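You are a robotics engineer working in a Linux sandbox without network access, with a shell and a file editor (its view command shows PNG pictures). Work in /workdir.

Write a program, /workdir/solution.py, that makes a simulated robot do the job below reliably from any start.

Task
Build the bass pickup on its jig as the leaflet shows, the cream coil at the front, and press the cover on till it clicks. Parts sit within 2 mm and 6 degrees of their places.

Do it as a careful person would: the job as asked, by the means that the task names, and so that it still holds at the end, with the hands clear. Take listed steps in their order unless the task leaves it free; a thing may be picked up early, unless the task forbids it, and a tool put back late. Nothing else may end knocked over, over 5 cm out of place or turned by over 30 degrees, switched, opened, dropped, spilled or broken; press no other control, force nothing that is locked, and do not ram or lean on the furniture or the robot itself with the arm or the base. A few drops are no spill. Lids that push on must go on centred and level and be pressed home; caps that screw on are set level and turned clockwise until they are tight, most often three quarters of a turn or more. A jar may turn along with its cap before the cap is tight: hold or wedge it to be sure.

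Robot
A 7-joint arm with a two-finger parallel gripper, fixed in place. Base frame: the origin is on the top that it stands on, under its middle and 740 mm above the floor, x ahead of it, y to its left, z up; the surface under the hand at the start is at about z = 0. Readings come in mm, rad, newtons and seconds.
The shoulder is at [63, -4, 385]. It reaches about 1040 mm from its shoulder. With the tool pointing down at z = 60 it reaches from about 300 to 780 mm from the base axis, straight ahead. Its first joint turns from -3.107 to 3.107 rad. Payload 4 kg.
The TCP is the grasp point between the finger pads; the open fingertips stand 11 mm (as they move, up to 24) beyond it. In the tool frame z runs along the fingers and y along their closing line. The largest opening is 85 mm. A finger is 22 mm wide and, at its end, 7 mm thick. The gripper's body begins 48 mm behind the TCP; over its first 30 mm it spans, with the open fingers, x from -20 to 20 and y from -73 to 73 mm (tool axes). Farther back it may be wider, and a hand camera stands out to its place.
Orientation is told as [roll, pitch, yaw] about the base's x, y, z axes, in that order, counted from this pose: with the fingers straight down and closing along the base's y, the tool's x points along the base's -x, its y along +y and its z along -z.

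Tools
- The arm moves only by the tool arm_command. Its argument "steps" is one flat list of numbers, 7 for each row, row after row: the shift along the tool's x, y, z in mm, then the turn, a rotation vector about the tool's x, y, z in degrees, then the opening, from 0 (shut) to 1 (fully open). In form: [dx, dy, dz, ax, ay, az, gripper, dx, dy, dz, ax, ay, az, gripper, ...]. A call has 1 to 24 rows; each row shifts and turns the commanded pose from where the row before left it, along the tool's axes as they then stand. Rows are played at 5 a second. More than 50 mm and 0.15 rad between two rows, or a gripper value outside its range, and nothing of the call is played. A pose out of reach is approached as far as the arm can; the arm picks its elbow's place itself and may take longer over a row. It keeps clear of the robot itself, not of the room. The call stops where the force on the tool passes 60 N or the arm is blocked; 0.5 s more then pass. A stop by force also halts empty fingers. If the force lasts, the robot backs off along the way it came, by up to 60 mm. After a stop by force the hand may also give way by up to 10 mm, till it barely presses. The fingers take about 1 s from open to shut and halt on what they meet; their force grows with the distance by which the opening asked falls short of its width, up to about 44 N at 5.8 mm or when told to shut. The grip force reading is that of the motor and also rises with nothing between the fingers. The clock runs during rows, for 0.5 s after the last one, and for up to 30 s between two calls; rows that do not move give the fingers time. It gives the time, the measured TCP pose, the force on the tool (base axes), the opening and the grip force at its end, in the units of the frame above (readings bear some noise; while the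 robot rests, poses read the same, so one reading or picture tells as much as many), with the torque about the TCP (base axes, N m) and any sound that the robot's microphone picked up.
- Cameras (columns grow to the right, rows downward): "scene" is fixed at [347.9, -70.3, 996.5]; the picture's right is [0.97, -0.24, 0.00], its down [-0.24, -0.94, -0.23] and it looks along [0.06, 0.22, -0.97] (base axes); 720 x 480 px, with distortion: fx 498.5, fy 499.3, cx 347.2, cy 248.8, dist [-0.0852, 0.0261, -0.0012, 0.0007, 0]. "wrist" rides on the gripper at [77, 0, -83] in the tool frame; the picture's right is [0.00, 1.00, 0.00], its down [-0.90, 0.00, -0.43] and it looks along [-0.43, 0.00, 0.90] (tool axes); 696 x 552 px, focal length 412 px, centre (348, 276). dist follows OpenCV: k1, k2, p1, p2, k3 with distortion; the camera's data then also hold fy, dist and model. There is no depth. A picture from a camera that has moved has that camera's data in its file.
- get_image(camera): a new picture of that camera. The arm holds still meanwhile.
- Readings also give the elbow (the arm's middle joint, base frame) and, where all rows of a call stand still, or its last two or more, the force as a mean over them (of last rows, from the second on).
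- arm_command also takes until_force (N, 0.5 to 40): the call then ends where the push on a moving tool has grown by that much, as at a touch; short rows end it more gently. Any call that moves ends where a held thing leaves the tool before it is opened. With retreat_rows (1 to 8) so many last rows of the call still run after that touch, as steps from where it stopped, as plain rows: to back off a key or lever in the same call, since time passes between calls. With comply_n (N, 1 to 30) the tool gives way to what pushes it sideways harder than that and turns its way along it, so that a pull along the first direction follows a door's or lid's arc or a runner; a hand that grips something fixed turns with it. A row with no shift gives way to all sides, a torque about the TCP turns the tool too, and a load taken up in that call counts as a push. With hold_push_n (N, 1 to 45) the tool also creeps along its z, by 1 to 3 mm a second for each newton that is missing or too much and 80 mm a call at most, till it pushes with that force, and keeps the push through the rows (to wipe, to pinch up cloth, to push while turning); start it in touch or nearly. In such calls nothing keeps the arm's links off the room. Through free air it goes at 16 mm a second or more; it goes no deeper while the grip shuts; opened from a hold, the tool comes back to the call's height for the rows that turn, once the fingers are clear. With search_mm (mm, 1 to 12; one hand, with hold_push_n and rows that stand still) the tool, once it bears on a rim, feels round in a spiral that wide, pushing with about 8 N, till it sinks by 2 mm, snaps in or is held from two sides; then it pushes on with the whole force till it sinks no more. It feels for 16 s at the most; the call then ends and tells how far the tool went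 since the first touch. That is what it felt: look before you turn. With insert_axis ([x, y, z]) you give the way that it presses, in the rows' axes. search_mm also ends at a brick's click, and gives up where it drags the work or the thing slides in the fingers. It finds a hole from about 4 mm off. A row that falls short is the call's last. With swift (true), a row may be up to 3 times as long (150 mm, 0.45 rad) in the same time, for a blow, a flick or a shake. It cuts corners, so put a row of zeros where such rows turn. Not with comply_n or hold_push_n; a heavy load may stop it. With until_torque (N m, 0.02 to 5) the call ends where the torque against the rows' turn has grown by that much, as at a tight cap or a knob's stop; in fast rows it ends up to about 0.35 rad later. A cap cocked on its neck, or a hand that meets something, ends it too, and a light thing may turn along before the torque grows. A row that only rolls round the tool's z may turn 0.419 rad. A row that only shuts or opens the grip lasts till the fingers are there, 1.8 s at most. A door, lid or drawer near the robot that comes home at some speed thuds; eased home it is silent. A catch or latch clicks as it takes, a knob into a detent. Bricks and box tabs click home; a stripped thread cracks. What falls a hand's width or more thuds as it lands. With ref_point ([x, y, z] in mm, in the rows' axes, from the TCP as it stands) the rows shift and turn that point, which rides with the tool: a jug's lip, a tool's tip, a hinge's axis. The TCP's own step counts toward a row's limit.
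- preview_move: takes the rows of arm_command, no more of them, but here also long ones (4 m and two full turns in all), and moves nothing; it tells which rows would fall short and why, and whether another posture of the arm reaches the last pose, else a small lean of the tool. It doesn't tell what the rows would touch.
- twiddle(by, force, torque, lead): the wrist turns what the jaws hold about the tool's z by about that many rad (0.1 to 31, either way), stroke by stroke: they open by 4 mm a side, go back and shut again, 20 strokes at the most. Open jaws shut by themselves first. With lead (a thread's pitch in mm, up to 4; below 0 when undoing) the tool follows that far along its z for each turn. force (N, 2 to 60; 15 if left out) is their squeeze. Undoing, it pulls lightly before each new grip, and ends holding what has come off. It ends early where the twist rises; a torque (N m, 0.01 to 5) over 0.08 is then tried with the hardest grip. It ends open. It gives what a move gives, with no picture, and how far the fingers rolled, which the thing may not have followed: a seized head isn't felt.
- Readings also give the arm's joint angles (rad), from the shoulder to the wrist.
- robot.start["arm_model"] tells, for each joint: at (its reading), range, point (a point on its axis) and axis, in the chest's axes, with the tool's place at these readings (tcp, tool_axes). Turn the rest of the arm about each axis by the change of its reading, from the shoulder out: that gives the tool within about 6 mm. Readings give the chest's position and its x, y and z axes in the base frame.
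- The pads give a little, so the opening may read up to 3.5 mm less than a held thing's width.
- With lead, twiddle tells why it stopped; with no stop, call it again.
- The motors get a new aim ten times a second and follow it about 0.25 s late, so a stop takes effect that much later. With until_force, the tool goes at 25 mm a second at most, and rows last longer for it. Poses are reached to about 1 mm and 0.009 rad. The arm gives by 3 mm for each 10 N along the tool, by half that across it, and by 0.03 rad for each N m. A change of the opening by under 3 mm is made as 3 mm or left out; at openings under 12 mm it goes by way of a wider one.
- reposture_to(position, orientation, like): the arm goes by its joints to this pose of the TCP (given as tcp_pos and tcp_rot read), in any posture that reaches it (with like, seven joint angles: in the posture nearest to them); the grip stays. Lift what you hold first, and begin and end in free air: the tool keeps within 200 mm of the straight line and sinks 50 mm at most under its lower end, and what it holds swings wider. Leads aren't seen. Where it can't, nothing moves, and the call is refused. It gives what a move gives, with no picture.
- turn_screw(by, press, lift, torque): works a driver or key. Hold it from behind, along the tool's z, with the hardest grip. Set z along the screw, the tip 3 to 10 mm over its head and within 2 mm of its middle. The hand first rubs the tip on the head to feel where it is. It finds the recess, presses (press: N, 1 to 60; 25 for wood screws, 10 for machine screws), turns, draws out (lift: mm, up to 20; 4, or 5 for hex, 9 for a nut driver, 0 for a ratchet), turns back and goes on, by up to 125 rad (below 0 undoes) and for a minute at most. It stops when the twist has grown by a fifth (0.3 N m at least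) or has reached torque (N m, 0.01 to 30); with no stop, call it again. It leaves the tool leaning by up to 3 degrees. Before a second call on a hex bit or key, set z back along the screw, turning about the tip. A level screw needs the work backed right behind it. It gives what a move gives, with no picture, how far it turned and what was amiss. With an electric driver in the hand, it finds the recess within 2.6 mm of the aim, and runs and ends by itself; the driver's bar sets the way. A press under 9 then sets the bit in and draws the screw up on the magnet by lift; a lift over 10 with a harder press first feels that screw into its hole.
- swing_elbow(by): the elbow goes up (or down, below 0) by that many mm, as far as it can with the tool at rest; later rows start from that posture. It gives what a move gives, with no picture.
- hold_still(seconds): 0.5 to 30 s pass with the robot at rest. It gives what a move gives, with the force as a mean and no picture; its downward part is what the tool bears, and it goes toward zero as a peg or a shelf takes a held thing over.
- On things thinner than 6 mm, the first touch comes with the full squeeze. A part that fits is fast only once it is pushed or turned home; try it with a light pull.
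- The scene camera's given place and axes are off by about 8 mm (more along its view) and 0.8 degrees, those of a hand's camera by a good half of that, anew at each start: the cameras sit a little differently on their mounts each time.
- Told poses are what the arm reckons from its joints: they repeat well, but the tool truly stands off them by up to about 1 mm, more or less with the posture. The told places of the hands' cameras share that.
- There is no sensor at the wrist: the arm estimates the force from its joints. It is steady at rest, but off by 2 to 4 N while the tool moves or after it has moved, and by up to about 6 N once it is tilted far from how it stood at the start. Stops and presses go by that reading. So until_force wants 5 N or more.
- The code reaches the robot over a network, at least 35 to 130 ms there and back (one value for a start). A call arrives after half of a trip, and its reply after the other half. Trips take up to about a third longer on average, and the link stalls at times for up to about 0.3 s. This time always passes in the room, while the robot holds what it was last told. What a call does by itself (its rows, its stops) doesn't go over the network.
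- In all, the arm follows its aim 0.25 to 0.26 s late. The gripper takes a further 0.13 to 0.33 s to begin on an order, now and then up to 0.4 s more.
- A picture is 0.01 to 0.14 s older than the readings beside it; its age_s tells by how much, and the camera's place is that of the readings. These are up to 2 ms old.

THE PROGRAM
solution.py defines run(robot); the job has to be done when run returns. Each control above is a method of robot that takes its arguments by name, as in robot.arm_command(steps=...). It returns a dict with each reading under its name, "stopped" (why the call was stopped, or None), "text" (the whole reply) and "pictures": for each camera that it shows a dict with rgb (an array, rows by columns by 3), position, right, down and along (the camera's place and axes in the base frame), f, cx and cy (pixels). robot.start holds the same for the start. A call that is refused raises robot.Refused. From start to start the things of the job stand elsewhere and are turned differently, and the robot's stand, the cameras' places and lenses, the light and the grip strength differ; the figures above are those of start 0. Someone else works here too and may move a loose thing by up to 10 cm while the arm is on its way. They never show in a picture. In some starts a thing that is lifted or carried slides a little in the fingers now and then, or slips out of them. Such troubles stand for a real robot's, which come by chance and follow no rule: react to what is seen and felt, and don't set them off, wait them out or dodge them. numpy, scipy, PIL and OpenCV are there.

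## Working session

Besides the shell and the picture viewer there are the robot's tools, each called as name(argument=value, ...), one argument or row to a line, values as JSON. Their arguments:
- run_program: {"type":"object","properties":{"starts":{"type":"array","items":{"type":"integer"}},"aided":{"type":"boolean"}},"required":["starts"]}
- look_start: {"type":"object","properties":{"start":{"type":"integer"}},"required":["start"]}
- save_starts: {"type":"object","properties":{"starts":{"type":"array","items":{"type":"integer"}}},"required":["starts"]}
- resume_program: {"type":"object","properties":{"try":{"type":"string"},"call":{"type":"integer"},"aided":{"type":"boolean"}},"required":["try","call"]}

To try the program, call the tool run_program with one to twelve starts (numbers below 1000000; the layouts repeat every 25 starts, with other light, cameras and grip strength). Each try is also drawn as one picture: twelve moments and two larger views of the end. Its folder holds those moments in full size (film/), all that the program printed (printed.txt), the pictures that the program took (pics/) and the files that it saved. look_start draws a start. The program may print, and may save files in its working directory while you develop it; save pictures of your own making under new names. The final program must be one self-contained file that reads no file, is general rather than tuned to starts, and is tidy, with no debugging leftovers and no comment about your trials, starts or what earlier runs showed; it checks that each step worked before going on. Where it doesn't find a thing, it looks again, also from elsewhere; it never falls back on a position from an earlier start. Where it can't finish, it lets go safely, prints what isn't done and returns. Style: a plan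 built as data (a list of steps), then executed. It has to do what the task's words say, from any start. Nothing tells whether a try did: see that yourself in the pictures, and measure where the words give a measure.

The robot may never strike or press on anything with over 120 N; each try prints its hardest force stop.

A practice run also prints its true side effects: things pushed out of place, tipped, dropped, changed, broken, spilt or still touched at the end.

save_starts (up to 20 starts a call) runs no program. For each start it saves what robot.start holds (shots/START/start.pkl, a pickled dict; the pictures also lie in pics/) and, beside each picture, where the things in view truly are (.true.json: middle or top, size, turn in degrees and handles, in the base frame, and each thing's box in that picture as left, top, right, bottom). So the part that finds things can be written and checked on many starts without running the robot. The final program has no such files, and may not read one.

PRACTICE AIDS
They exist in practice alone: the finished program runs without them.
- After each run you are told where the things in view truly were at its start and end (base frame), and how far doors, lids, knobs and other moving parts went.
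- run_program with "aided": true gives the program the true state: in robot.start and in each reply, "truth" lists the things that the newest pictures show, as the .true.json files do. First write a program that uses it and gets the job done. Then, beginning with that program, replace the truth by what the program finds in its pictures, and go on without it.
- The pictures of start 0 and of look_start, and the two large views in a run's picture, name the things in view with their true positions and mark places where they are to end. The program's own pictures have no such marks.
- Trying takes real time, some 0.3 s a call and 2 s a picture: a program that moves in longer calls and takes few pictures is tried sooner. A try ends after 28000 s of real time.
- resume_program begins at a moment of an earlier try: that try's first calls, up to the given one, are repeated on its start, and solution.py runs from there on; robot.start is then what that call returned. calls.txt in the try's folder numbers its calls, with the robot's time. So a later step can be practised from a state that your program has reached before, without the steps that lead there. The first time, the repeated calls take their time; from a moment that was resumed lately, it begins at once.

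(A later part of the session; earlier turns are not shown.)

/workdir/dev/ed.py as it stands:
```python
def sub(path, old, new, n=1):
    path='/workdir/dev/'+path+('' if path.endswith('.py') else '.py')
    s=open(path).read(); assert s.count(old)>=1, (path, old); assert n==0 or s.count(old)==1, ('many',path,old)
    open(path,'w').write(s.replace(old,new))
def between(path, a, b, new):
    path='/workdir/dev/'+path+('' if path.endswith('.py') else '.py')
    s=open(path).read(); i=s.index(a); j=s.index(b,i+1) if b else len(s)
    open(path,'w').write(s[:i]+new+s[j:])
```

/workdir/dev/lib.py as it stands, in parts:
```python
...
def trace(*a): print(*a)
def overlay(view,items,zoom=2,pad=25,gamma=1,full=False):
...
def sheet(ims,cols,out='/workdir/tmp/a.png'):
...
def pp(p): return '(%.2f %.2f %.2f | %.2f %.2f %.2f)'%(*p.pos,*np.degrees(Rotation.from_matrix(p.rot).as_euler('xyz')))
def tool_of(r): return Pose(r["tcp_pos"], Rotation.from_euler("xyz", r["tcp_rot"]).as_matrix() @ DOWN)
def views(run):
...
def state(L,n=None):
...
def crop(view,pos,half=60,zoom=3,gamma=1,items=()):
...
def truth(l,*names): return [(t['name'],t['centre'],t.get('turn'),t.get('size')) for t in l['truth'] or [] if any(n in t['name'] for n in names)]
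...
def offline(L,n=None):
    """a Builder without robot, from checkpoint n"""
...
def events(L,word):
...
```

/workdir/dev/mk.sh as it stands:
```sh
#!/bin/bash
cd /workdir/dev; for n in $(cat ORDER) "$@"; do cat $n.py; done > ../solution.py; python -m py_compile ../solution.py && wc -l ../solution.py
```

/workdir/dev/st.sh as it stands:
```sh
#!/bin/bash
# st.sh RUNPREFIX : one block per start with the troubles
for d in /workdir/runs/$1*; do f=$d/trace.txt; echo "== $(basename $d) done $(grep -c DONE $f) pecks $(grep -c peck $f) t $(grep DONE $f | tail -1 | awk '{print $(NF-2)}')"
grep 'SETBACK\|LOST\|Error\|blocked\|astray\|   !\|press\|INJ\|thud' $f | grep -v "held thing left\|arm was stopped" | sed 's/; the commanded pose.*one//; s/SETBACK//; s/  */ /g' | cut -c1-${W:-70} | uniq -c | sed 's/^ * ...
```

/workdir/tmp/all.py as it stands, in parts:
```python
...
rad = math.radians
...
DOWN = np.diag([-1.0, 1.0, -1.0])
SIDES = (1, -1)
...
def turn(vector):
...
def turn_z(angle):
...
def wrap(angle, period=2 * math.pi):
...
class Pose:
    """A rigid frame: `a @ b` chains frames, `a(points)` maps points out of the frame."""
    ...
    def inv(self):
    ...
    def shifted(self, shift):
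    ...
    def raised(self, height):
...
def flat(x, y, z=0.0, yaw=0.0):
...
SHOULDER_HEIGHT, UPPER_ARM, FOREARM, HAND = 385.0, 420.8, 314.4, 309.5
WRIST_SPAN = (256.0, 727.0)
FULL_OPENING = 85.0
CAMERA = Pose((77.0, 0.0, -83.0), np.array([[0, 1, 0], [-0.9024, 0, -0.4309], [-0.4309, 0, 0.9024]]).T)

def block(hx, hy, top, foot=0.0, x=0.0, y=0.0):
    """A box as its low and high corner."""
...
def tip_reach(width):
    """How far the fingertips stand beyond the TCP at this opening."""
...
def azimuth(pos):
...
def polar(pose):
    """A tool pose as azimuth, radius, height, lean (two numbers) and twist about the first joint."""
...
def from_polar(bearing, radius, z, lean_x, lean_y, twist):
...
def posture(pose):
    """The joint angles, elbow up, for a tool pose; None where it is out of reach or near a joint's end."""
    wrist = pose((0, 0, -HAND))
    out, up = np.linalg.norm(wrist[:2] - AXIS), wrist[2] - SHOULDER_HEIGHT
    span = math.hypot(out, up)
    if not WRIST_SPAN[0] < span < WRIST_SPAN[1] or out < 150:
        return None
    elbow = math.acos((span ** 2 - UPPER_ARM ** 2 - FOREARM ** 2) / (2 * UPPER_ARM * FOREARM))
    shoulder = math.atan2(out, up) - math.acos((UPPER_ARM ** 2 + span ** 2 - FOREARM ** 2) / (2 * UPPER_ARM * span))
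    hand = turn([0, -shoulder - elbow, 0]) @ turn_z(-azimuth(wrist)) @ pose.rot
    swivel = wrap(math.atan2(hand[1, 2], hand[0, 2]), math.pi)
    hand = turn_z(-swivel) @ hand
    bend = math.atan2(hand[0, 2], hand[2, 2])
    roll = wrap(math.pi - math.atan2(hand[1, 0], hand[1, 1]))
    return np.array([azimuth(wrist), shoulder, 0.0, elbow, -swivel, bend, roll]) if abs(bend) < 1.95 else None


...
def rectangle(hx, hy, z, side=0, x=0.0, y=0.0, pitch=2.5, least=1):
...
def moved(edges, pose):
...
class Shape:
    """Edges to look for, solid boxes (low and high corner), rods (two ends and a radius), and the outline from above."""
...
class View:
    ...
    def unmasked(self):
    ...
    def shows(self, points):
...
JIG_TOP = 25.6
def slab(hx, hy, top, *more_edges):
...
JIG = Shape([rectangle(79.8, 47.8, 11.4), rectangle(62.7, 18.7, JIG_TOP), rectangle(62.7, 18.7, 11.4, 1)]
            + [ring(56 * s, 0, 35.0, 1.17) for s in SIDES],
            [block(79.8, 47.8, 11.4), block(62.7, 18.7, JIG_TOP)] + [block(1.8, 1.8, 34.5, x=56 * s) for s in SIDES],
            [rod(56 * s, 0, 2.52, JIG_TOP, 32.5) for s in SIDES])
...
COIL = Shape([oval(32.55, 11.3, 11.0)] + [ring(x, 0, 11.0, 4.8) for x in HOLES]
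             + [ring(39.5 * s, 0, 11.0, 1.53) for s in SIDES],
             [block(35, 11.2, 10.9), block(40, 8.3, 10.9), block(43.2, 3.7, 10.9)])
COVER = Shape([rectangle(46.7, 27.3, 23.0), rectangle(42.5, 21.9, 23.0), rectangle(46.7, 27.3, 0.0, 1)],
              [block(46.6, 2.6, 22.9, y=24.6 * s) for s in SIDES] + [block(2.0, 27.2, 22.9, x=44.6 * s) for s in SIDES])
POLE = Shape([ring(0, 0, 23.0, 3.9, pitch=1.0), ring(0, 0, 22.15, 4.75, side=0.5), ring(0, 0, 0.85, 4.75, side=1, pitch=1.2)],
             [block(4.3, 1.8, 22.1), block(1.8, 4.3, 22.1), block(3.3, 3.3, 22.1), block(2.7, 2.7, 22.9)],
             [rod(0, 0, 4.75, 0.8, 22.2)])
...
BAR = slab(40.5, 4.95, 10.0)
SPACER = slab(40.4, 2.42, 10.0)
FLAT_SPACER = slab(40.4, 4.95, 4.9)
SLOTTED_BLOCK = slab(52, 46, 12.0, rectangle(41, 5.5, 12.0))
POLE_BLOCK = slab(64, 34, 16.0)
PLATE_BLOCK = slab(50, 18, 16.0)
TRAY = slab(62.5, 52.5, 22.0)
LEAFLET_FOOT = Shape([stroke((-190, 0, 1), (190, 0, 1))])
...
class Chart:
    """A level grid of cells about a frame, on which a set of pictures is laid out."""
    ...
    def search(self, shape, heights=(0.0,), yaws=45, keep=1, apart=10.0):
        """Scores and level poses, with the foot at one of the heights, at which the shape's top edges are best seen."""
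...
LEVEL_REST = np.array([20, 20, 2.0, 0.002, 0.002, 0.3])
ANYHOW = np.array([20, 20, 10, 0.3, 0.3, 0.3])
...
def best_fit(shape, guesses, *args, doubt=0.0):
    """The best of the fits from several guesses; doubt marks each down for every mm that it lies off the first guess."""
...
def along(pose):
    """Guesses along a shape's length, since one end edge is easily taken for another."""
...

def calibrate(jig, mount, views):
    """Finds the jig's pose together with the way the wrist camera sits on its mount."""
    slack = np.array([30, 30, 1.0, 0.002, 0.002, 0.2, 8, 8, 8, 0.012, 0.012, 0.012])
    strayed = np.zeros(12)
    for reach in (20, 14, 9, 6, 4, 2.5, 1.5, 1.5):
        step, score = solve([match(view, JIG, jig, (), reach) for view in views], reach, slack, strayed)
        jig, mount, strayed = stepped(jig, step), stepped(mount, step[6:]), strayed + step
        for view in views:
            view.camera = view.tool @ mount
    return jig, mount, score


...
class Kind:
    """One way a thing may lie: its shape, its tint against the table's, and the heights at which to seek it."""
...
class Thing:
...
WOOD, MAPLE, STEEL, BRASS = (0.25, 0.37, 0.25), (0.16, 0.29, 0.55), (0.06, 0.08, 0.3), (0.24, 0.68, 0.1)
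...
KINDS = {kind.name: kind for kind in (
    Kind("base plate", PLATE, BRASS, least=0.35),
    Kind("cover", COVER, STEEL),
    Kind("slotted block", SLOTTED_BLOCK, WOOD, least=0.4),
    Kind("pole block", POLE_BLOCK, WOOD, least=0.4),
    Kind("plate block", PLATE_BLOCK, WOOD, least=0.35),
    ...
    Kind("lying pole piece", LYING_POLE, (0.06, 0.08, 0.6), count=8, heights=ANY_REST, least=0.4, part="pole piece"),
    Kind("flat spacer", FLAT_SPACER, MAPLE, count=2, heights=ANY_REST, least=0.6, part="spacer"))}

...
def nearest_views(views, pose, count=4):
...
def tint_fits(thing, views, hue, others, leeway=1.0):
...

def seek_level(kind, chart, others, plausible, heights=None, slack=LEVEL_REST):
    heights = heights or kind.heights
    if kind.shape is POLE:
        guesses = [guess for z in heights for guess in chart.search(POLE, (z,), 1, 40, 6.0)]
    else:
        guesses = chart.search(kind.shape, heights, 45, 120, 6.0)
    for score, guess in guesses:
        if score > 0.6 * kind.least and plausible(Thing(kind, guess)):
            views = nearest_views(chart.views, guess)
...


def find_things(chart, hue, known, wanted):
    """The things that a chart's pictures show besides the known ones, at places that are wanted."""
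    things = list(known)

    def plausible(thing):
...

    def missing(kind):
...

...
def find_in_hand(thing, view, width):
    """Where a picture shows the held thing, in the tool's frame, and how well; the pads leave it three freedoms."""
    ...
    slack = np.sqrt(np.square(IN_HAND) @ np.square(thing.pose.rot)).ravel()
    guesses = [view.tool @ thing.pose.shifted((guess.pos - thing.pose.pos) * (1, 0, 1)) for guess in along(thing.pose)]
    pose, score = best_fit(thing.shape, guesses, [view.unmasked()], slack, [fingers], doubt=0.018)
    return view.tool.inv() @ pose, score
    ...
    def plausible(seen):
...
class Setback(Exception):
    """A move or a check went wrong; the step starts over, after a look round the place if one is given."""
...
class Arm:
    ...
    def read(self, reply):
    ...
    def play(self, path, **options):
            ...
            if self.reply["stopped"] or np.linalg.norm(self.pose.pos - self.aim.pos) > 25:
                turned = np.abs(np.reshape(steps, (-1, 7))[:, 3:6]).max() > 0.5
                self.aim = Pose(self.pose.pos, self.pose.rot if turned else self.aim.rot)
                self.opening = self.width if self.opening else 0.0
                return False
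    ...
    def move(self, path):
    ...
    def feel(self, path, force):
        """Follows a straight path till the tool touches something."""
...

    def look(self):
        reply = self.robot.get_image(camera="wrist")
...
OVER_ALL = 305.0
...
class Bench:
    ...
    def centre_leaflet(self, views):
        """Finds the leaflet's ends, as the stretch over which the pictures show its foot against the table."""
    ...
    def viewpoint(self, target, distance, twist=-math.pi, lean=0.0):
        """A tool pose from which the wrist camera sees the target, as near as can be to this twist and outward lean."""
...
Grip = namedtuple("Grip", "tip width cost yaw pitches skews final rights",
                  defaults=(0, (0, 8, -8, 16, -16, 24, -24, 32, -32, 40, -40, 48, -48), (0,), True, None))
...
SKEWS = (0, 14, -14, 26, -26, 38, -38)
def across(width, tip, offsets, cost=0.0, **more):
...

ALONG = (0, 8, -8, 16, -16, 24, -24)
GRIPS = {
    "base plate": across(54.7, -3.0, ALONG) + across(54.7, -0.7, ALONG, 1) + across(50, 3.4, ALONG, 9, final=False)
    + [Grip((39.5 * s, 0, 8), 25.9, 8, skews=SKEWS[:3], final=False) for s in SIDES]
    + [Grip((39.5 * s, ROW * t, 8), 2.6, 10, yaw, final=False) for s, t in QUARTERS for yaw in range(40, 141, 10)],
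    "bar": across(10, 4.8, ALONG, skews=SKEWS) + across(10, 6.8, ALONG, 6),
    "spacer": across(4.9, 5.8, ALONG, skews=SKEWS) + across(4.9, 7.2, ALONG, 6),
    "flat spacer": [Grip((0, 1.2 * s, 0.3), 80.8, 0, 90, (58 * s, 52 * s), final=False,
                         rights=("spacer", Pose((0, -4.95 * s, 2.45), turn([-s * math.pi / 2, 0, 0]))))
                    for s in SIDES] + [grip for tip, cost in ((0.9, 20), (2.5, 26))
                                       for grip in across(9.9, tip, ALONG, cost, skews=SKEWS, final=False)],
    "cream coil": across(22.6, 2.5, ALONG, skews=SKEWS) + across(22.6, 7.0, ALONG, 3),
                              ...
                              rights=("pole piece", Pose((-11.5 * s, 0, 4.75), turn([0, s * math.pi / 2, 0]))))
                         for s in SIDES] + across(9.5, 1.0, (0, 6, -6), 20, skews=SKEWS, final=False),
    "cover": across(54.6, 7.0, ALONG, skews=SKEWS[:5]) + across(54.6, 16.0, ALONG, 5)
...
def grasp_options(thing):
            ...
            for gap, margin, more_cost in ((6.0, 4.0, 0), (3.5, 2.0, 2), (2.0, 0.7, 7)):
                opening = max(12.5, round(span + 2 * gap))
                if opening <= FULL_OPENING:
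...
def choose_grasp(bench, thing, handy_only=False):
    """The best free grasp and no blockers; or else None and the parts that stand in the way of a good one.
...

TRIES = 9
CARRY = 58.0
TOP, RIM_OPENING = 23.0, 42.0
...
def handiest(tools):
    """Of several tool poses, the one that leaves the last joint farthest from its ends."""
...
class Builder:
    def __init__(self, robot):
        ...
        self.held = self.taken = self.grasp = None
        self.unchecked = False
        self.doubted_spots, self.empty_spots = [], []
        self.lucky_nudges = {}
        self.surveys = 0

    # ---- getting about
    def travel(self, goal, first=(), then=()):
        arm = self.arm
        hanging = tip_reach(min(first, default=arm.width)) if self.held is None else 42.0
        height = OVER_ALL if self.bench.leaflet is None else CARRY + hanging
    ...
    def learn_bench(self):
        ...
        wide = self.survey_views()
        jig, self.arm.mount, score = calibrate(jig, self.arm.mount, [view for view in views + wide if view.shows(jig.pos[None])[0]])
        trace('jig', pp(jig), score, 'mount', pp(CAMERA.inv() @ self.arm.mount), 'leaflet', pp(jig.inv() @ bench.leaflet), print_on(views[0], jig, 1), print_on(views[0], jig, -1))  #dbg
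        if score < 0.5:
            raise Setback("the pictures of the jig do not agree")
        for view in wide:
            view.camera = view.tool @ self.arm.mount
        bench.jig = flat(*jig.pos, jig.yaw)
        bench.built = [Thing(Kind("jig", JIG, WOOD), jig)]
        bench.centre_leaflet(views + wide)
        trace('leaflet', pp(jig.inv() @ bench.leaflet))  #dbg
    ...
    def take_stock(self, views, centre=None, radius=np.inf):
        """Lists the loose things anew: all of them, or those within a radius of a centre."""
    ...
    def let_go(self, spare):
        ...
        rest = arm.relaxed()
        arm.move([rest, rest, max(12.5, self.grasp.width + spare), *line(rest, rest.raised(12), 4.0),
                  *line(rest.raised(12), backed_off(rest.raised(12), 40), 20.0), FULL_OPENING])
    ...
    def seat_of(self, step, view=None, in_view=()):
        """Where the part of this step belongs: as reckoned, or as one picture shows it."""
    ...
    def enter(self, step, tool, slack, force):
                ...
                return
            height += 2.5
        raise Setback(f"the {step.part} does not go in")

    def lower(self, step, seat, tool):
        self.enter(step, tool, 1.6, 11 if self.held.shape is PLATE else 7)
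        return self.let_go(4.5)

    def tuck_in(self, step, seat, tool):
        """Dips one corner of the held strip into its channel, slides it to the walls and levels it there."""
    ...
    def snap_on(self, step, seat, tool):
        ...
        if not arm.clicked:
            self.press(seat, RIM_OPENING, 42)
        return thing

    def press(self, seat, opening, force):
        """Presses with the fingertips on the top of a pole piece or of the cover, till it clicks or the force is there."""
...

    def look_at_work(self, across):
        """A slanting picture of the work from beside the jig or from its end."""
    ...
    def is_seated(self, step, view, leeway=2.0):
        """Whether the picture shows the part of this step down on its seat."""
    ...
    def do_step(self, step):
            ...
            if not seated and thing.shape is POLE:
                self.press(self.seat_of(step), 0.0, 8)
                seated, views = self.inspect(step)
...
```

```bash
cd /workdir && export S='\(pole b\|cover\|cream\|black\|slotted\|tray\|plate\|base\|pole piece 0.[678]\|bar\|spacer\)'; X='ckpt\|  base\|  held\|seated\|  peck\|tucked\|  push\|arm was stopped\|again' W=105 dev/t2.sh 023_start49 13 14 | head -50; grep -h "LOST pole" runs/023_start{31,49}/trace.txt;  N=40 dev/st.sh 023_start3[15]; N=40 dev/st.sh 023_start49
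```

```text
DONE pole into hole 3 of the black coil 903.2 call 475
!! the lying pole is not where it was
 stock lying pole 0.5 (525.3 31.9 -1.2 | 0 0 88.1)
take lying pole tool (525.4 20.6 25.3 | 0 -35.0 88.5) 9.5 22 F
 shut (0.7 -0.1 0.6 | 0 0 0.1) 9.3 34.4
aside (643.7 -120.0 0.2 | 0 0 138.3)
 down [-0.1 -0.2 -2.7 ] [-1.5 2.2 0. ]
take pole tool (642.3 -121.0 37.7 | 0 0 170.0) 9.5 22 T
 shut (0.9 -0.3 0.2 | -0.1 0.1 0.1) 9.6 35.0
!! in recovery 1.0023529411764707 is not a number from 0 to 1
!! in recovery 1.0023529411764707 is not a number from 0 to 1
!! no pole is in sight
!! no pole is in sight
!! no pole is in sight
!! no pole is in sight
!! no pole is in sight
!! no pole is in sight
LOST pole piece [ 701.8 -254.8   82.8]
LOST pole piece [ 682.2 -356.8   83. ]
LOST pole piece [ 727.1 -204.2   80.9]
LOST pole piece [ 464.7 -119.3   86.8]
LOST pole piece [ 511.5 -344.7  100. ]
LOST pole piece [ 697.1 -262.7   90.1]
LOST pole piece [ 579.4 -383.7   89.8]
LOST pole piece [ 756.1 -205.4   89.7]
LOST pole piece [524.6  13.6  98.7]
== 023_start31 done 13 pecks 10 t 1135.2
INJ base plate 35;LOST base plate [ 548.3 -458.2 87.3];INJ bar 35;LOST bar [ 476.6 -350.8 81.8];INJ spacer 43;LOST spacer [ 519. -119.2 100.6];no way to grasp the spacer;INJ spacer 33;LOST spacer [ 375.5 -279. 81.9];INJ cream coil 31;LOST cream coil [ 544.5 -359. 76. ];INJ black coil 24;LOST black coil [ 645.2 -197.6 74. ];INJ pole piece 27;LOST pole piece [ 701.8 -254.8 82.8];INJ pole piece 26;LOST pole piece [ 682.2 -356.8 83. ];INJ pole piece 25;LOST pole piece [ 727.1 -204.2 80.9];INJ pole piece 26;LOST pole piece [ 464.7 -119.3 86.8];the fingers missed the pole piece;LOST pole piece [ 511.5 -344.7 100. ];2  the lying pole piece is not where it was;9  no way to grasp the lying pole piece;
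== 023_start35 done 15 pecks 12 t 1031.5
INJ base plate 32;LOST base plate [ 537.5 -444. 71. ];INJ bar 35;LOST bar [552.7 -64.7 93. ];INJ spacer 23;LOST spacer [535.4 -93.7 81.4];INJ spacer 44;LOST spacer [ 346.1 -303.2 94.1];INJ cream coil 31;LOST cream coil [ 789.5 -231.7 78.3];INJ black coil 27;LOST black coil [ 669.4 -164. 77.8];INJ pole piece 23;LOST pole piece [ 682.4 -270.6 82.6];INJ pole piece 41;LOST pole piece [ 500.8 -324.1 97.8];INJ pole piece 32;LOST pole piece [ 480.6 -352.1 90.6];INJ pole piece 31;LOST pole piece [ 380. -256. 87.8];3  the lying pole piece is not where it was;INJ cover 45;LOST cover [ 766.2 -374.7 93.6];
== 023_start49 done 13 pecks 11 t 903.2
INJ base plate 35;LOST base plate [ 639.6 -496.2 75.5];INJ bar 39;LOST bar [ 705.8 -192.4 88.6];INJ spacer 25;LOST spacer [ 518.8 -114.7 83.1];INJ spacer 42;LOST spacer [567. -66.9 100.4];2  the fingers missed the flat spacer;INJ cream coil 28;LOST cream coil [ 796. -324. 77.7];INJ black coil 26;LOST black coil [ 634.6 -182. 76.6];INJ pole piece 32;LOST pole piece [ 697.1 -262.7 90.1];INJ pole piece 33;LOST pole piece [ 579.4 -383.7 89.8];INJ pole piece 33;LOST pole piece [ 756.1 -205.4 89.7];INJ pole piece 41;LOST pole piece [524.6 13.6 98.7];the lying pole piece is not where it was;2  in recovery 1.0023529411764707 is not a number from 0 to 1;6  no pole piece is in sight;
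```

```bash
cd /workdir && f=runs/023_start49/trace.txt; n=$(grep -n "1.00235" $f | head -1 | cut -d: -f1); sed -n "$((n-22)),$((n+6))p" $f | grep -v "stock\|ckpt" | cut -c1-150; cat > tmp/l1.py <<'E'
exec(open('/workdir/dev/lib.py').read())
V,L=views('023_start27')
ims=[]
for k in (170,172):
    s=[e for e in events(L,'  ckpt') if e[0]==k][0]; st=state(L,s[1]); held=V[k].tool@Pose(*st['held'][0][1])
    print(k,[{a:b for a,b in t.items() if a not in('box','size','name')} for t in L[k]['truth'] if 'cover' in t['name']],pp(held))
    ims.append(overlay(V[k].unmasked(),[(COVER,held)],1.5,30))
V,L=views('023_start31'); p=np.array((466,-96,5.)); vs=nearest_views(V[-12:],flat(*p))
ims.append(crop(vs[0],p,140,1.7))
V,L=views('023_start49'); 
print([t['centre'] for l in L[-12:] for t in l['truth'] if 'pole piece' in t['name'] and t['centre'][2]!=41])
p=L[0]['jig']((0,0,30)); vs=nearest_views(V[-12:],flat(*p)); ims.append(crop(vs[0],p,140,1.7))
sheet(ims,2)
E
python tmp/l1.py
```

```text
  pic 131 t 925.9
again lying pole piece [(np.float64(0.58), '(525.81 34.62 -1.20 | 0.00 -0.00 88.57)', np.True_)]
take lying pole piece tool (525.46 20.60 25.36 | 0.00 -35.00 88.57) held (-8.40 0.00 32.50 | 180.00 55.00 180.00) 9.5 22 False
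  shut (0.70 -0.16 0.66 | 0.07 0.01 0.10) 9.3 34.4
  pic 132 t 934.9
  held (0.48 0.02 0.26 | 0.02 -0.13 -0.00) 0.64
aside (643.75 -120.05 0.28 | 0.00 0.00 138.38)
  down [-0.16 -0.29 -2.7 ] [-1.5  2.2  0. ]
  pic 133 t 952.8
again pole piece [(np.float64(0.78), '(642.37 -121.09 0.28 | -0.01 -0.00 0.00)', np.True_), (np.float64(0.39), '(652.40 -124.00 0.28 | -0.00 0.00 -0.0
take pole piece tool (642.36 -121.08 37.77 | 0.01 0.01 170.00) held (0.00 0.00 37.49 | 180.00 0.00 -0.00) 9.5 22 True
  shut (0.91 -0.38 0.23 | -0.12 0.12 0.11) 9.6 35.0
  pic 134 t 965.0
  held (0.04 -0.04 0.38 | 0.04 0.11 0.00) 0.77
  base [-0.01  0.04 -0.06] (0.22 0.25 -0.09 | -0.01 -0.01 0.01) 0.69
  peck (0, 0) [0.29 0.24 9.74] [-0.3  0.7 -0.4]
SETBACK the arm was stopped on its way
SETBACK in recovery 1.0023529411764707 is not a number from 0 to 1
SETBACK the arm was stopped on its way
SETBACK in recovery 1.0023529411764707 is not a number from 0 to 1
  pic 135 t 981.4
  pic 136 t 983.5
  pic 137 t 985.6
  pic 138 t 989.3
170 [{'centre': [230.0, -520.0, 63.0], 'yaw': -90.0, 'tilt': 1, 'foot_top_z': [51.0, 75.0]}] (230.30 -521.55 57.06 | 0.02 -1.60 -90.10)
172 [{'centre': [230.0, -519.0, 66.0], 'yaw': -90.0, 'tilt': 0, 'foot_top_z': [54.0, 77.0]}] (229.52 -523.95 58.85 | -0.15 -0.18 -89.97)
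[]
```

View /workdir/tmp/a.png

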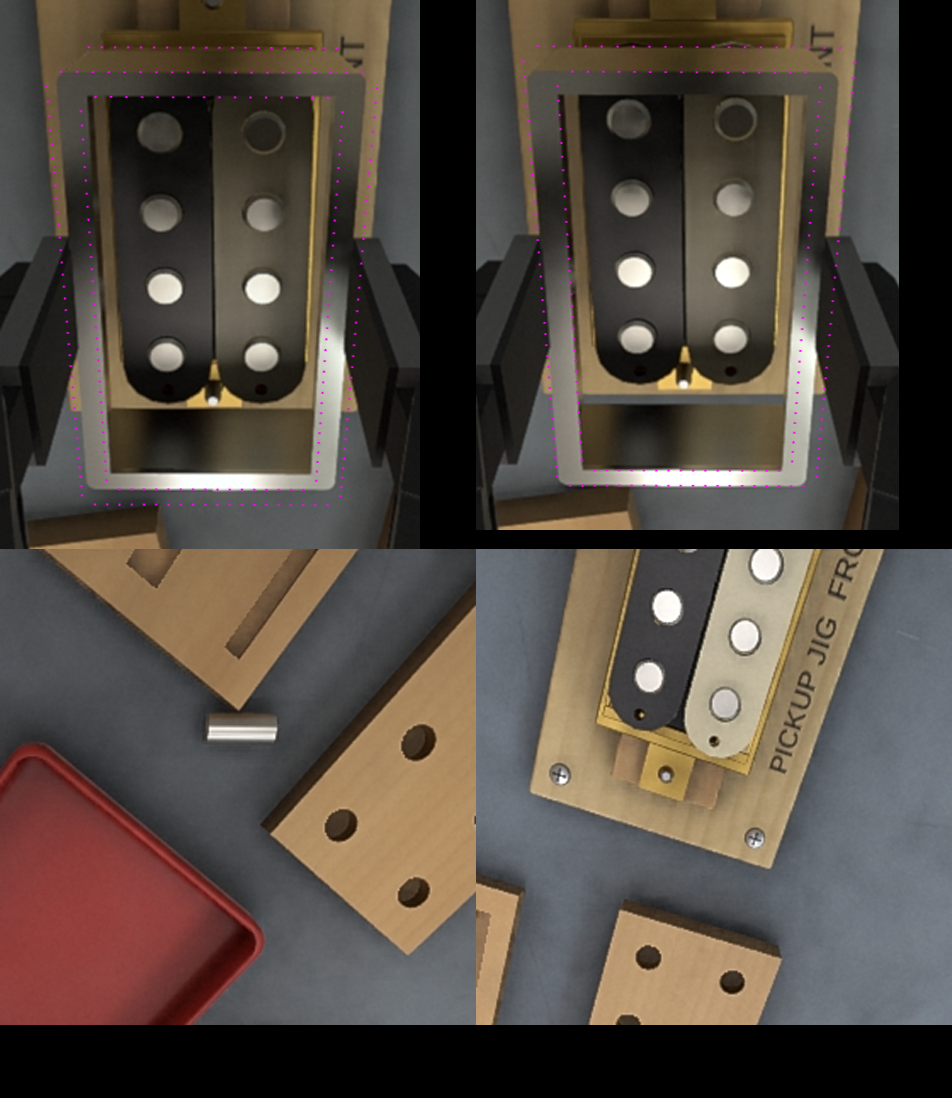

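```bash
cd /workdir && python - <<'E'
exec(open('/workdir/dev/lib.py').read())
V,L=views('023_start49')
for k in range(128,138):
    r=L[k]['reply']; p=tool_of(r); print(k,r['time'],pp(p@Pose(rot=DOWN)),np.array(r['joint angles']),np.round(r['elbow']),posture(p),r['stopped'])
E
awk '$2>960 && $2<984' runs/023_start49/calls.txt; grep -v "stock\|ckpt" runs/023_start49/trace.txt | sed -n '/pic 138/,/pic 150/p' | grep -v " pic" | cut -c1-140
```

```text
128 916.3 (588.30 -28.30 164.40 | 0.00 -0.11 177.22) [ 0.06  0.78  0.19  1.53 -0.18  0.85  0.15] [357.  11. 683.] [-0.05  0.78  0.    1.52  0.    0.84  0.  ] None
129 918.1 (468.70 -28.70 164.30 | -0.11 0.17 175.90) [ 0.05  0.59  0.18  1.97 -0.18  0.6   0.17] [295.   7. 734.] [-0.07  0.59  0.    1.96 -0.    0.59  0.  ] None
130 920.0 (468.80 93.00 164.30 | 0.11 0.23 -167.30) [ 0.3   0.6   0.12  1.93 -0.11  0.61  0.1 ] [289.  66. 731.] [ 0.23  0.6   0.    1.93  0.    0.6  -0.01] None
131 925.9 (524.20 -13.90 69.80 | 0.00 -35.01 88.24) [-0.32  1.02  0.13  1.67 -0.89  0.94 -0.49] [ 399. -117.  604.] [-0.4   1.02  0.    1.67 -0.78  0.87 -0.57] None
132 934.9 (524.80 3.50 78.30 | 0.00 -35.01 88.69) [-0.29  0.99  0.12  1.69 -0.89  0.93 -0.51] [ 397. -106.  613.] [-0.36  1.    0.    1.69 -0.79  0.86 -0.58] None
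133 952.8 (643.90 -120.80 93.60 | -0.11 0.11 168.28) [-0.31  1.03 -0.21  1.26 -2.91 -0.87  2.99] [ 401. -115.  603.] [-0.21  1.01  0.    1.27 -0.    0.86  0.  ] None
134 965.0 (627.90 -287.50 96.10 | 0.00 -0.11 164.78) [-0.68  1.16 -0.52  1.04 -2.6  -1.06  3.05] [ 355. -246.  556.] [-0.47  1.09  0.    1.06  0.    0.99  0.2 ] None
135 981.4 (574.20 -32.00 192.10 | 0.11 0.00 176.81) [-0.2   0.73 -0.23  1.55 -2.94 -0.89  2.99] [332. -61. 700.] [-0.06  0.71  0.    1.56  0.    0.87  0.  ] None
136 983.5 (467.40 -141.70 193.70 | 0.00 0.00 160.71) [-0.77  0.67 -0.65  1.84 -2.6  -0.81  2.64] [ 241. -184.  717.] [-0.33  0.56  0.    1.86 -0.    0.72 -0.  ] None
137 985.6 (359.20 -251.00 193.40 | 0.11 0.00 140.09) [-1.19  0.62 -0.7   1.98 -2.56 -0.75  2.58] [ 144. -225.  730.] [-0.7   0.5   0.    2.    0.    0.64 -0.  ] None
503 961.7 s arm_command
504 963.7 s arm_command
505 965.0 s swing_elbow
506 965.1 s get_image
507 966.2 s arm_command
508 968.3 s arm_command
509 972.1 s arm_command
510 974.1 s arm_command
511 975.1 s arm_command
512 977.8 s arm_command
513 981.4 s swing_elbow
514 981.5 s get_image
515 983.5 s arm_command
516 983.5 s get_image
SETBACK no pole piece is in sight
```

```bash
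cd /workdir && cat > tmp/e.py <<'E'
exec(open('/workdir/dev/ed.py').read())
# wrist singularity
between('kin','    swivel = wrap(',None,'''    if hand[0, 2] < WRIST_BENT or hand[2, 2] < math.cos(1.95):
        return None
    swivel = math.atan2(hand[1, 2], hand[0, 2])
    hand = turn_z(-swivel) @ hand
    roll = wrap(math.pi - math.atan2(hand[1, 0], hand[1, 1]))
    return np.array([-azimuth(wrist), shoulder, 0.0, elbow, -swivel, math.acos(hand[2, 2]), roll])
''') if False else None
between('kin','    swivel = wrap(',None,'''    if hand[0, 2] < WRIST_BENT or hand[2, 2] < math.cos(1.95):
        return None
    swivel = math.atan2(hand[1, 2], hand[0, 2])
    hand = turn_z(-swivel) @ hand
    roll = wrap(math.pi - math.atan2(hand[1, 0], hand[1, 1]))
    return np.array([azimuth(wrist), shoulder, 0.0, elbow, -swivel, math.acos(hand[2, 2]), roll])
''')
sub('kin','WRIST_SPAN = (256.0, 727.0)\n','WRIST_SPAN = (256.0, 727.0)\nWRIST_BENT = 0.22\n')
sub('kin','''None where it is out of reach or near a joint's end."""''','''None out of reach, near a joint's end, or where the wrist might flip."""''')
sub('arm','self.opening = self.width if self.opening else 0.0','self.opening = min(self.width, FULL_OPENING) if self.opening else 0.0')
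sub('arm','''                turned = np.abs''','''                trace('   short', self.reply['stopped'], self.pose.pos - self.aim.pos, self.joints) if not options else None  #dbg
                turned = np.abs''')
sub('arm','''    def look(self):''','''    def unflip(self):
        """Brings a wrist that has flipped over back to its usual posture; for free air only."""
        self.read(self.robot.reposture_to(position=self.reply["tcp_pos"], orientation=self.reply["tcp_rot"],
                                          like=posture(self.pose).tolist()))
        self.aim = self.pose

    def look(self):''')
sub('job','''        arm = self.arm
        hanging = tip''','''        if self.arm.joints[5] < 0:
            self.carry(from_polar(azimuth(self.arm.pose.pos), 420, OVER_ALL + 90, 0, 0, polar(self.arm.pose)[5]))
            self.arm.unflip()
            trace('unflipped', self.arm.joints)  #dbg
        self.carry(goal, first, then)

    def carry(self, goal, first=(), then=()):
        arm = self.arm
        hanging = tip''')
# touch
sub('fit','def calibrate(jig, mount, views):','def calibrate(jig, mount, views, height_slack=1.0):')
sub('fit','np.array([30, 30, 1.0,','np.array([30, 30, height_slack,')
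sub('job','''        jig, self.arm.mount, score = calibrate(jig, self.arm.mount, [view for view in views + wide if view.shows(jig.pos[None])[0]])
''','''        showing = [view for view in views + wide if view.shows(jig.pos[None])[0]]
        jig, mount, score = calibrate(jig, self.arm.mount, showing)
''')
sub('job','''            raise Setback("the pictures of the jig do not agree")
''','''            raise Setback("the pictures of the jig do not agree")
        felt = self.press(flat(*jig.pos, jig.yaw).raised(JIG_TOP), NARROW, 5)
        trace('felt', felt, jig.pos[2] + felt)  #dbg
        jig, self.arm.mount, score = calibrate(jig.raised(felt * (abs(felt) < 3)), mount, showing, 0.02)
        trace('  again', pp(jig), score)  #dbg
''')
sub('job',"pp(CAMERA.inv() @ self.arm.mount), 'leaflet'","pp(CAMERA.inv() @ mount), 'leaflet'")
between('job','    def press(self','    def look_at_work','''    def press(self, top, opening, force):
        """Presses on a face with the fingertips till the force is there or it clicks; tells how high the face was felt."""
        arm = self.arm
        tool = handiest([top @ flat(0, 0, tip_reach(opening), yaw) @ Pose(rot=DOWN) for yaw in (0, math.pi)])
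        self.travel(tool.raised(16), [opening])
        arm.feel(line(arm.aim, tool.raised(-3), 1.5), 7)
        for _ in range(2 + force // 5):
            arm.move([arm.aim.raised(-2.5)] * 2)
            trace('  press', arm.pose.pos - tool.pos, arm.force)  #dbg
            if arm.clicked or arm.force[2] > force:
                break
        felt = arm.pose.pos[2] - tool.pos[2]
        arm.move([*line(arm.aim, tool.raised(40), 10.0), FULL_OPENING])
        return felt

''')
sub('job','self.press(seat, RIM_OPENING, 42)','self.press(seat.raised(TOP), RIM_OPENING, 42)')
sub('job','self.press(self.seat_of(step), 0.0, 8)','self.press(self.seat_of(step).raised(TOP), 0.0, 8)')
sub('kin','FULL_OPENING = 85.0','FULL_OPENING, NARROW = 85.0, 12.5')
sub('job','max(12.5, self.grasp','max(NARROW, self.grasp')
sub('grasp','max(12.5, round','max(NARROW, round')
# regrasp after a failed insertion
sub('job','''            height += 2.5
        raise Setback(f"the {step.part} does not go in")
''','''            height += 2.5
        self.give_up_hold()

    def give_up_hold(self):
        """A part that does not go in is put down and taken anew."""
        self.grasp = self.grasp._replace(direct=False)
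        raise Setback(f"the {self.held.kind.part} does not go in")
''')
sub('job','''> 2.2:
            raise Setback(f"the {step.part} does not go in")''','''> 2.2:
            self.give_up_hold()''')
sub('job','''        self.unchecked = False
        if step.way == "snap_on":
            return self.arm.clicked
        return all(self.is_seated(step, self.look_at_work(across), 1.2) for across in (True, False))
''','''        seated = self.arm.clicked if step.way == "snap_on" else \\
            all(self.is_seated(step, self.look_at_work(across), 1.2) for across in (True, False))
        self.unchecked = False
        return seated
''')
sub('job','TRIES = 9','TRIES = 14')
# slides
sub('find','''    guesses = [view.tool @ thing.pose.shifted((guess.pos - thing.pose.pos) * (1, 0, 1)) for guess in along(thing.pose)]
''','''    guesses = [view.tool @ thing.pose.shifted((guess.pos - thing.pose.pos) * (1, 0, 1) + (0, 0, slide))
               for slide in (0, 3, 6, 9, -3) for guess in along(thing.pose)]
''')
# leaning spacer, tilted parts
sub('shapes','FLAT_SPACER = slab(40.4, 4.95, 4.9)\n','''FLAT_SPACER = slab(40.4, 4.95, 4.9)
LEANING_SPACER = Shape([moved(rectangle(40.4, half, rise, least=8), Pose((0, 0, 2.0), turn([rad(roll), 0, 0])))
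                        for half, rise, roll in ((4.95, 2.45, -32), (2.45, 4.95, 58))],
                       [block(40.3, 4.5, 3.0), block(40.3, 2.0, 5.0, y=-2)], outline=rectangle(40.4, 5.5, 2.0))
''')
sub('find','''least=0.6, part="spacer"))}''','''least=0.6, part="spacer"),
    Kind("leaning spacer", LEANING_SPACER, MAPLE, count=2, heights=(3, 12), least=0.55, part="spacer"))}''')
between('find','def seek_level','def find_things','''def refine(shape, guess, views, slack, others, least):
    """Fits a shape from a level guess; where that fits poorly, it may lie tilted, with one end on something."""
    ways = [guess, guess @ flat(0, 0, 0, math.pi)][:1 + (shape is LEANING_SPACER)]
    pose, score = best_fit(shape, ways, views, slack, others, (4, 2.5, 1.5))
    if score > 0.7 * least and shape in (BAR, SPACER, FLAT_SPACER, LEANING_SPACER):
        pose, score = best_fit(shape, along(pose), views, slack, others, (2.5, 1.5))
    if 0.5 * least < score < 0.7 and len(views) > 1 and shape in (BAR, SPACER, FLAT_SPACER, COIL, COVER):
        tilted, better = best_fit(shape, [guess @ Pose(rot=turn([0, pitch, 0])) for pitch in (0.14, -0.14)], views, ANYHOW, others)
        if better - 0.15 > score:
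            return tilted, better - 0.15
    return pose, score


def seek_level(kind, chart, others, plausible, heights=None, slack=LEVEL_REST):
    heights = heights or kind.heights
    if kind.shape is POLE:
        guesses = [guess for z in heights for guess in chart.search(POLE, (z,), 1, 40, 6.0)]
    else:
        guesses = chart.search(kind.shape, heights, 45, 120, 6.0)
    for score, guess in guesses:
        if score > 0.6 * kind.least and plausible(Thing(kind, guess)):
            pose, agreement = refine(kind.shape, guess, nearest_views(chart.views, guess), slack, others, kind.least)
            yield Thing(kind, pose, (score + agreement) / 2)


''')
sub('grasp','''ALONG = (0, 8''','''def endwise(length, tip, offsets, cost):
    return [Grip((0, y, tip), length, cost + 0.3 * abs(y), 90, final=False) for y in offsets]


ASIDE = (0, 4, -4, 8, -8)
ALONG = (0, 8''')
sub('grasp','''across(10, 6.8, ALONG, 6),''','''across(10, 6.8, ALONG, 6) + endwise(81, 2.0, ASIDE, 14),''')
sub('grasp','''across(4.9, 7.2, ALONG, 6),''','''across(4.9, 5.8, (32, -32, 40, -40), 6, final=False)
    + endwise(80.8, 4.0, ASIDE, 14),
    "leaning spacer": endwise(80.8, 0.4, (-2, 2, -6), 0),''')
sub('grasp','''for s in SIDES] + [grip for tip, cost in ((0.9, 20), (2.5, 26))
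                                       for grip in across(9.9, tip, ALONG, cost, skews=SKEWS, final=False)],''','''for s in SIDES]
    + across(9.9, 0.0, ALONG + (34, -34), 20, skews=SKEWS, final=False) + endwise(80.8, 0.0, ASIDE, 26),''')
sub('grasp','''across(9.5, 1.0, (0, 6, -6), 20, skews=SKEWS, final=False),''','''across(9.5, 0.5, (0, 6, -6, 12, -12), 20, skews=SKEWS, final=False)
    + endwise(23, 1.0, ASIDE, 23),''')
E
python tmp/e.py; dev/mk.sh; cat > tmp/t_slide.py <<'E'
exec(open('/workdir/dev/lib.py').read())
import collections
res=collections.defaultdict(list)
for run in sys.argv[1:]:
    V,L=views(run)
    for pic,ck,line in events(L,'  ckpt'):
        st=state(L,ck); name,p=st['held'][0]; true=Pose(*p); r=[]
        for dz in (0,3,6):
            th=Thing(KINDS[name],true.shifted((0.4,0,-dz)))
            pose,sc=find_in_hand(th,V[pic],L[pic]['reply']['gripper_width'])
            d=pose.pos-true.pos; r+=[d[0],d[2]]
        res[name].append(r)
for k,v in res.items():
    v=np.abs(np.array(v)); print(k,len(v),'median',np.median(v,0),'max',v.max(0),'bad',(v[:,::2]>1).sum(0))
E
time python tmp/t_slide.py 022_start1 022_start21 022_start18 022_start22
```

```text
1601 ../solution.py
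base plate 4 median [0.06 0.07 0.06 0.07 0.06 0.07] max [0.11 0.15 0.11 0.15 0.11 0.15] bad [0 0 0]
bar 4 median [0.16 0.29 0.34 0.44 0.34 0.44] max [0.43 0.65 1.64 0.65 1.64 0.65] bad [0 1 1]
spacer 8 median [0.03 0.05 0.06 0.1  0.1  0.16] max [0.12 0.18 1.   3.48 5.46 5.45] bad [0 0 1]
cream coil 4 median [0.01 0.02 0.01 0.02 0.01 0.02] max [0.09 0.1  0.09 0.1  0.09 0.1 ] bad [0 0 0]
black coil 4 median [0.05 0.08 0.05 0.07 0.05 0.07] max [0.18 0.23 0.18 0.23 0.18 0.23] bad [0 0 0]
pole piece 32 median [0.11 0.17 0.19 0.29 0.2  0.29] max [0.41 0.63 1.56 2.56 1.7  2.67] bad [0 3 6]
cover 4 median [0.03 0.03 0.03 0.03 0.03 0.03] max [0.05 0.05 0.05 0.05 0.05 0.05] bad [0 0 0]
real	0m53.442s
user	0m50.738s
sys	0m1.268s
```

```bash
cd /workdir && cat > tmp/t2.py <<'E'
exec(open('/workdir/dev/lib.py').read())
def rep(b,part):
    for t in b.bench.loose:
        if t.kind.part==part:
            g,bl=choose_grasp(b.bench,t); print('  ',t.kind.name,'%.2f'%t.score,pp(t.pose),g and (g.width,g.opening,g.kind.name,round(math.degrees(g.tool.tilt))),[x.kind.name for x in bl])
trace=lambda *a:None
for run,pics,c,part in (('023_start29',(36,40),(545,-138,0),'spacer'),('023_start29',(68,72),(545,-138,0),'spacer'),('023_start25',(45,49),(131,372,0),'spacer'),('023_start25',(52,56),(131,372,0),'spacer'),('023_start31',(-4,None),(466,-96,0),'pole piece')):
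    V,L=views(run); b,step,s=offline(L); b.bench.centre_leaflet(V[:19])
    t0=time.time(); b.take_stock(V[pics[0]:pics[1]],np.array(c,float),150); print(run,'%.0fs'%(time.time()-t0),[t[1] for t in truth(L[pics[0]+1],'spacer')]); rep(b,part)
for run in sorted(glob.glob('/workdir/runs/02[12]_*'))+sorted(glob.glob('/workdir/runs/01[79]_*')):
    V,L=views(os.path.basename(run)); b,step,s=offline(L); lf=b.bench.leaflet; b.bench.leaflet=lf@flat((lf.inv()(b.bench.jig.pos))[0],0); b.bench.centre_leaflet(V[:19])
    out=[]
    for t in b.bench.loose:
        if t.kind.name in GRIPS:
            g,bl=choose_grasp(b.bench,t)
            if not g and not bl: out.append((t.kind.name,np.round(b.bench.jig.inv()(t.pose.pos))))
    nv=sum(b.bench.viewpoint(b.bench.jig((u,v,0)),290) is None for u in (-220,-70,80,230) for v in (-165,-15,135))
    if out or nv: print(run[-11:],out,nv)
E
python tmp/t2.py
```

```text
023_start29 9s [[543.0, -139.0, 14.0], [593.0, -90.0, 14.0]]
   spacer 0.90 (592.80 -89.58 8.89 | 0.00 -0.05 -44.78) (4.9, 12.5, 'spacer', 0) []
023_start29 8s [[543.0, -139.0, 14.0], [622.0, -327.0, 34.0]]
023_start25 6s [[148.0, 260.0, 3.0], [133.0, 372.0, 14.0]]
   flat spacer 0.91 (147.63 259.49 1.54 | -0.02 0.00 16.18) (9.9, 22, 'flat spacer', 16) []
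   spacer 0.63 (131.88 372.81 8.93 | 0.00 0.01 8.12) (4.9, 12.5, 'spacer', 8) []
023_start25 5s [[148.0, 259.0, 3.0], [133.0, 370.0, 14.0]]
   flat spacer 0.89 (147.57 259.36 1.55 | -0.02 0.02 14.05) (9.9, 17, 'flat spacer', 16) []
   spacer 0.63 (132.46 370.52 8.64 | 0.00 0.01 8.18) None []
023_start31 6s [[617.0, -261.0, 34.0], [587.0, -291.0, 34.0]]
   pole piece 1.00 (438.73 -313.69 -0.98 | -0.00 -0.01 -45.02) (9.5, 22, 'pole piece', 0) []
   pole piece 1.00 (701.51 -255.84 -1.54 | -0.01 -0.03 -45.02) (9.5, 22, 'pole piece', 0) []
   pole piece 1.00 (497.26 -276.65 -1.18 | -0.00 -0.01 -45.02) (9.5, 22, 'pole piece', 0) []
   pole piece 1.00 (727.82 -203.86 -1.56 | -0.00 -0.01 -45.02) (9.5, 22, 'pole piece', 0) []
   pole piece 1.00 (641.20 -139.63 -1.55 | -0.00 -0.02 -45.02) (9.5, 22, 'pole piece', 0) []
   pole piece 1.00 (681.77 -356.30 -1.50 | -0.01 -0.03 -45.02) (9.5, 22, 'pole piece', 0) []
   pole piece 1.00 (816.68 -288.44 -1.71 | -0.01 -0.02 -45.02) (9.5, 22, 'pole piece', 16) []
   lying pole piece 0.57 (467.31 -96.10 -1.39 | -0.00 0.00 82.42) (23, 27, 'lying pole piece', 24) []
022_start17 [('lying pole piece', array([-86., 216.,   1.]))] 0
022_start21 [('lying pole piece', array([137., 232.,  -2.]))] 0
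022_start23 [('lying pole piece', array([-110.,  228.,   -1.]))] 0
```

```bash
cd /workdir && cat > tmp/t2.py <<'E'
exec(open('/workdir/dev/lib.py').read())
ims=[]
for run,pics,c in (('023_start29',(36,40),(543,-139,0)),('023_start25',(45,49),(133,372,0))):
    V,L=views(run); b,step,s=offline(L); vs=V[pics[0]:pics[1]]
    ch=Chart(vs,flat(*c[:2]),60,60,1.5)
    for k in ('leaning spacer','spacer','flat spacer'):
      for sc,g in ch.search(KINDS[k].shape,KINDS[k].heights,45,2,6.):
        p,a=refine(KINDS[k].shape,g,vs,LEVEL_REST,[],0.5); print(k,'%.2f %.2f'%(sc,a),pp(g),pp(p),tint_fits(Thing(KINDS[k],p),vs,b.bench.hue,[]))
    g=ch.search(LEANING_SPACER,(12,),45,1,6.)[0][1]; g=flat(*c[:2],12,g.yaw)
    p,a=best_fit(LEANING_SPACER,[g@flat(0,y,0,w) for w in (0,math.pi) for y in (0,2,-2)],vs,np.array([20,20,2,.3,.01,.3])); print(pp(p),a)
    ims+=[crop(v,p.pos,75,2.4,items=[(LEANING_SPACER,p)]) for v in vs[:4]]
sheet(ims,4)
E
python tmp/t2.py
```

```text
leaning spacer 0.50 0.59 (568.50 -113.50 12.00 | 0.00 0.00 136.00) (569.83 -114.75 10.73 | 0.03 0.00 -44.87) False
leaning spacer 0.47 0.59 (543.00 -137.50 12.00 | 0.00 0.00 136.00) (543.44 -138.93 11.66 | 0.02 -0.01 -44.70) True
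spacer 0.47 0.62 (546.00 -152.50 0.00 | 0.00 0.00 136.00) (546.49 -153.03 2.15 | 0.04 0.01 135.20) False
spacer 0.47 0.62 (529.50 -136.00 0.00 | 0.00 0.00 136.00) (529.88 -136.54 2.14 | 0.03 -0.00 135.21) False
flat spacer 0.49 0.61 (543.00 -137.50 9.00 | 0.00 0.00 136.00) (543.47 -138.83 10.00 | 0.01 -0.00 135.14) True
flat spacer 0.46 0.47 (570.00 -115.00 9.00 | 0.00 0.00 136.00) (570.34 -114.02 9.45 | -19.22 -0.15 135.21) False
(542.47 -139.90 10.80 | 42.94 0.13 135.18) 0.7069674651124215
leaning spacer 0.79 0.65 (137.50 337.50 12.00 | 0.00 0.00 8.00) (136.43 336.24 9.73 | 0.02 -0.02 8.04) False
leaning spacer 0.71 0.50 (131.50 379.50 12.00 | 0.00 0.00 8.00) (132.05 378.21 12.52 | -0.00 0.01 8.21) False
spacer 0.66 0.60 (131.50 373.50 12.00 | 0.00 0.00 8.00) (131.84 372.83 8.57 | 0.03 0.02 8.14) True
spacer 0.58 0.44 (137.50 331.50 0.00 | 0.00 0.00 8.00) (136.82 333.56 4.01 | -0.01 0.01 8.14) False
flat spacer 0.72 0.62 (131.50 370.50 9.00 | 0.00 0.00 8.00) (132.30 371.43 10.12 | -0.01 -0.00 8.21) True
flat spacer 0.69 0.50 (137.50 337.50 9.00 | 0.00 0.00 8.00) (136.69 335.89 7.72 | -0.01 0.00 8.17) False
(131.96 371.59 12.88 | 6.84 -0.10 -171.88) 0.7450103778891441
```

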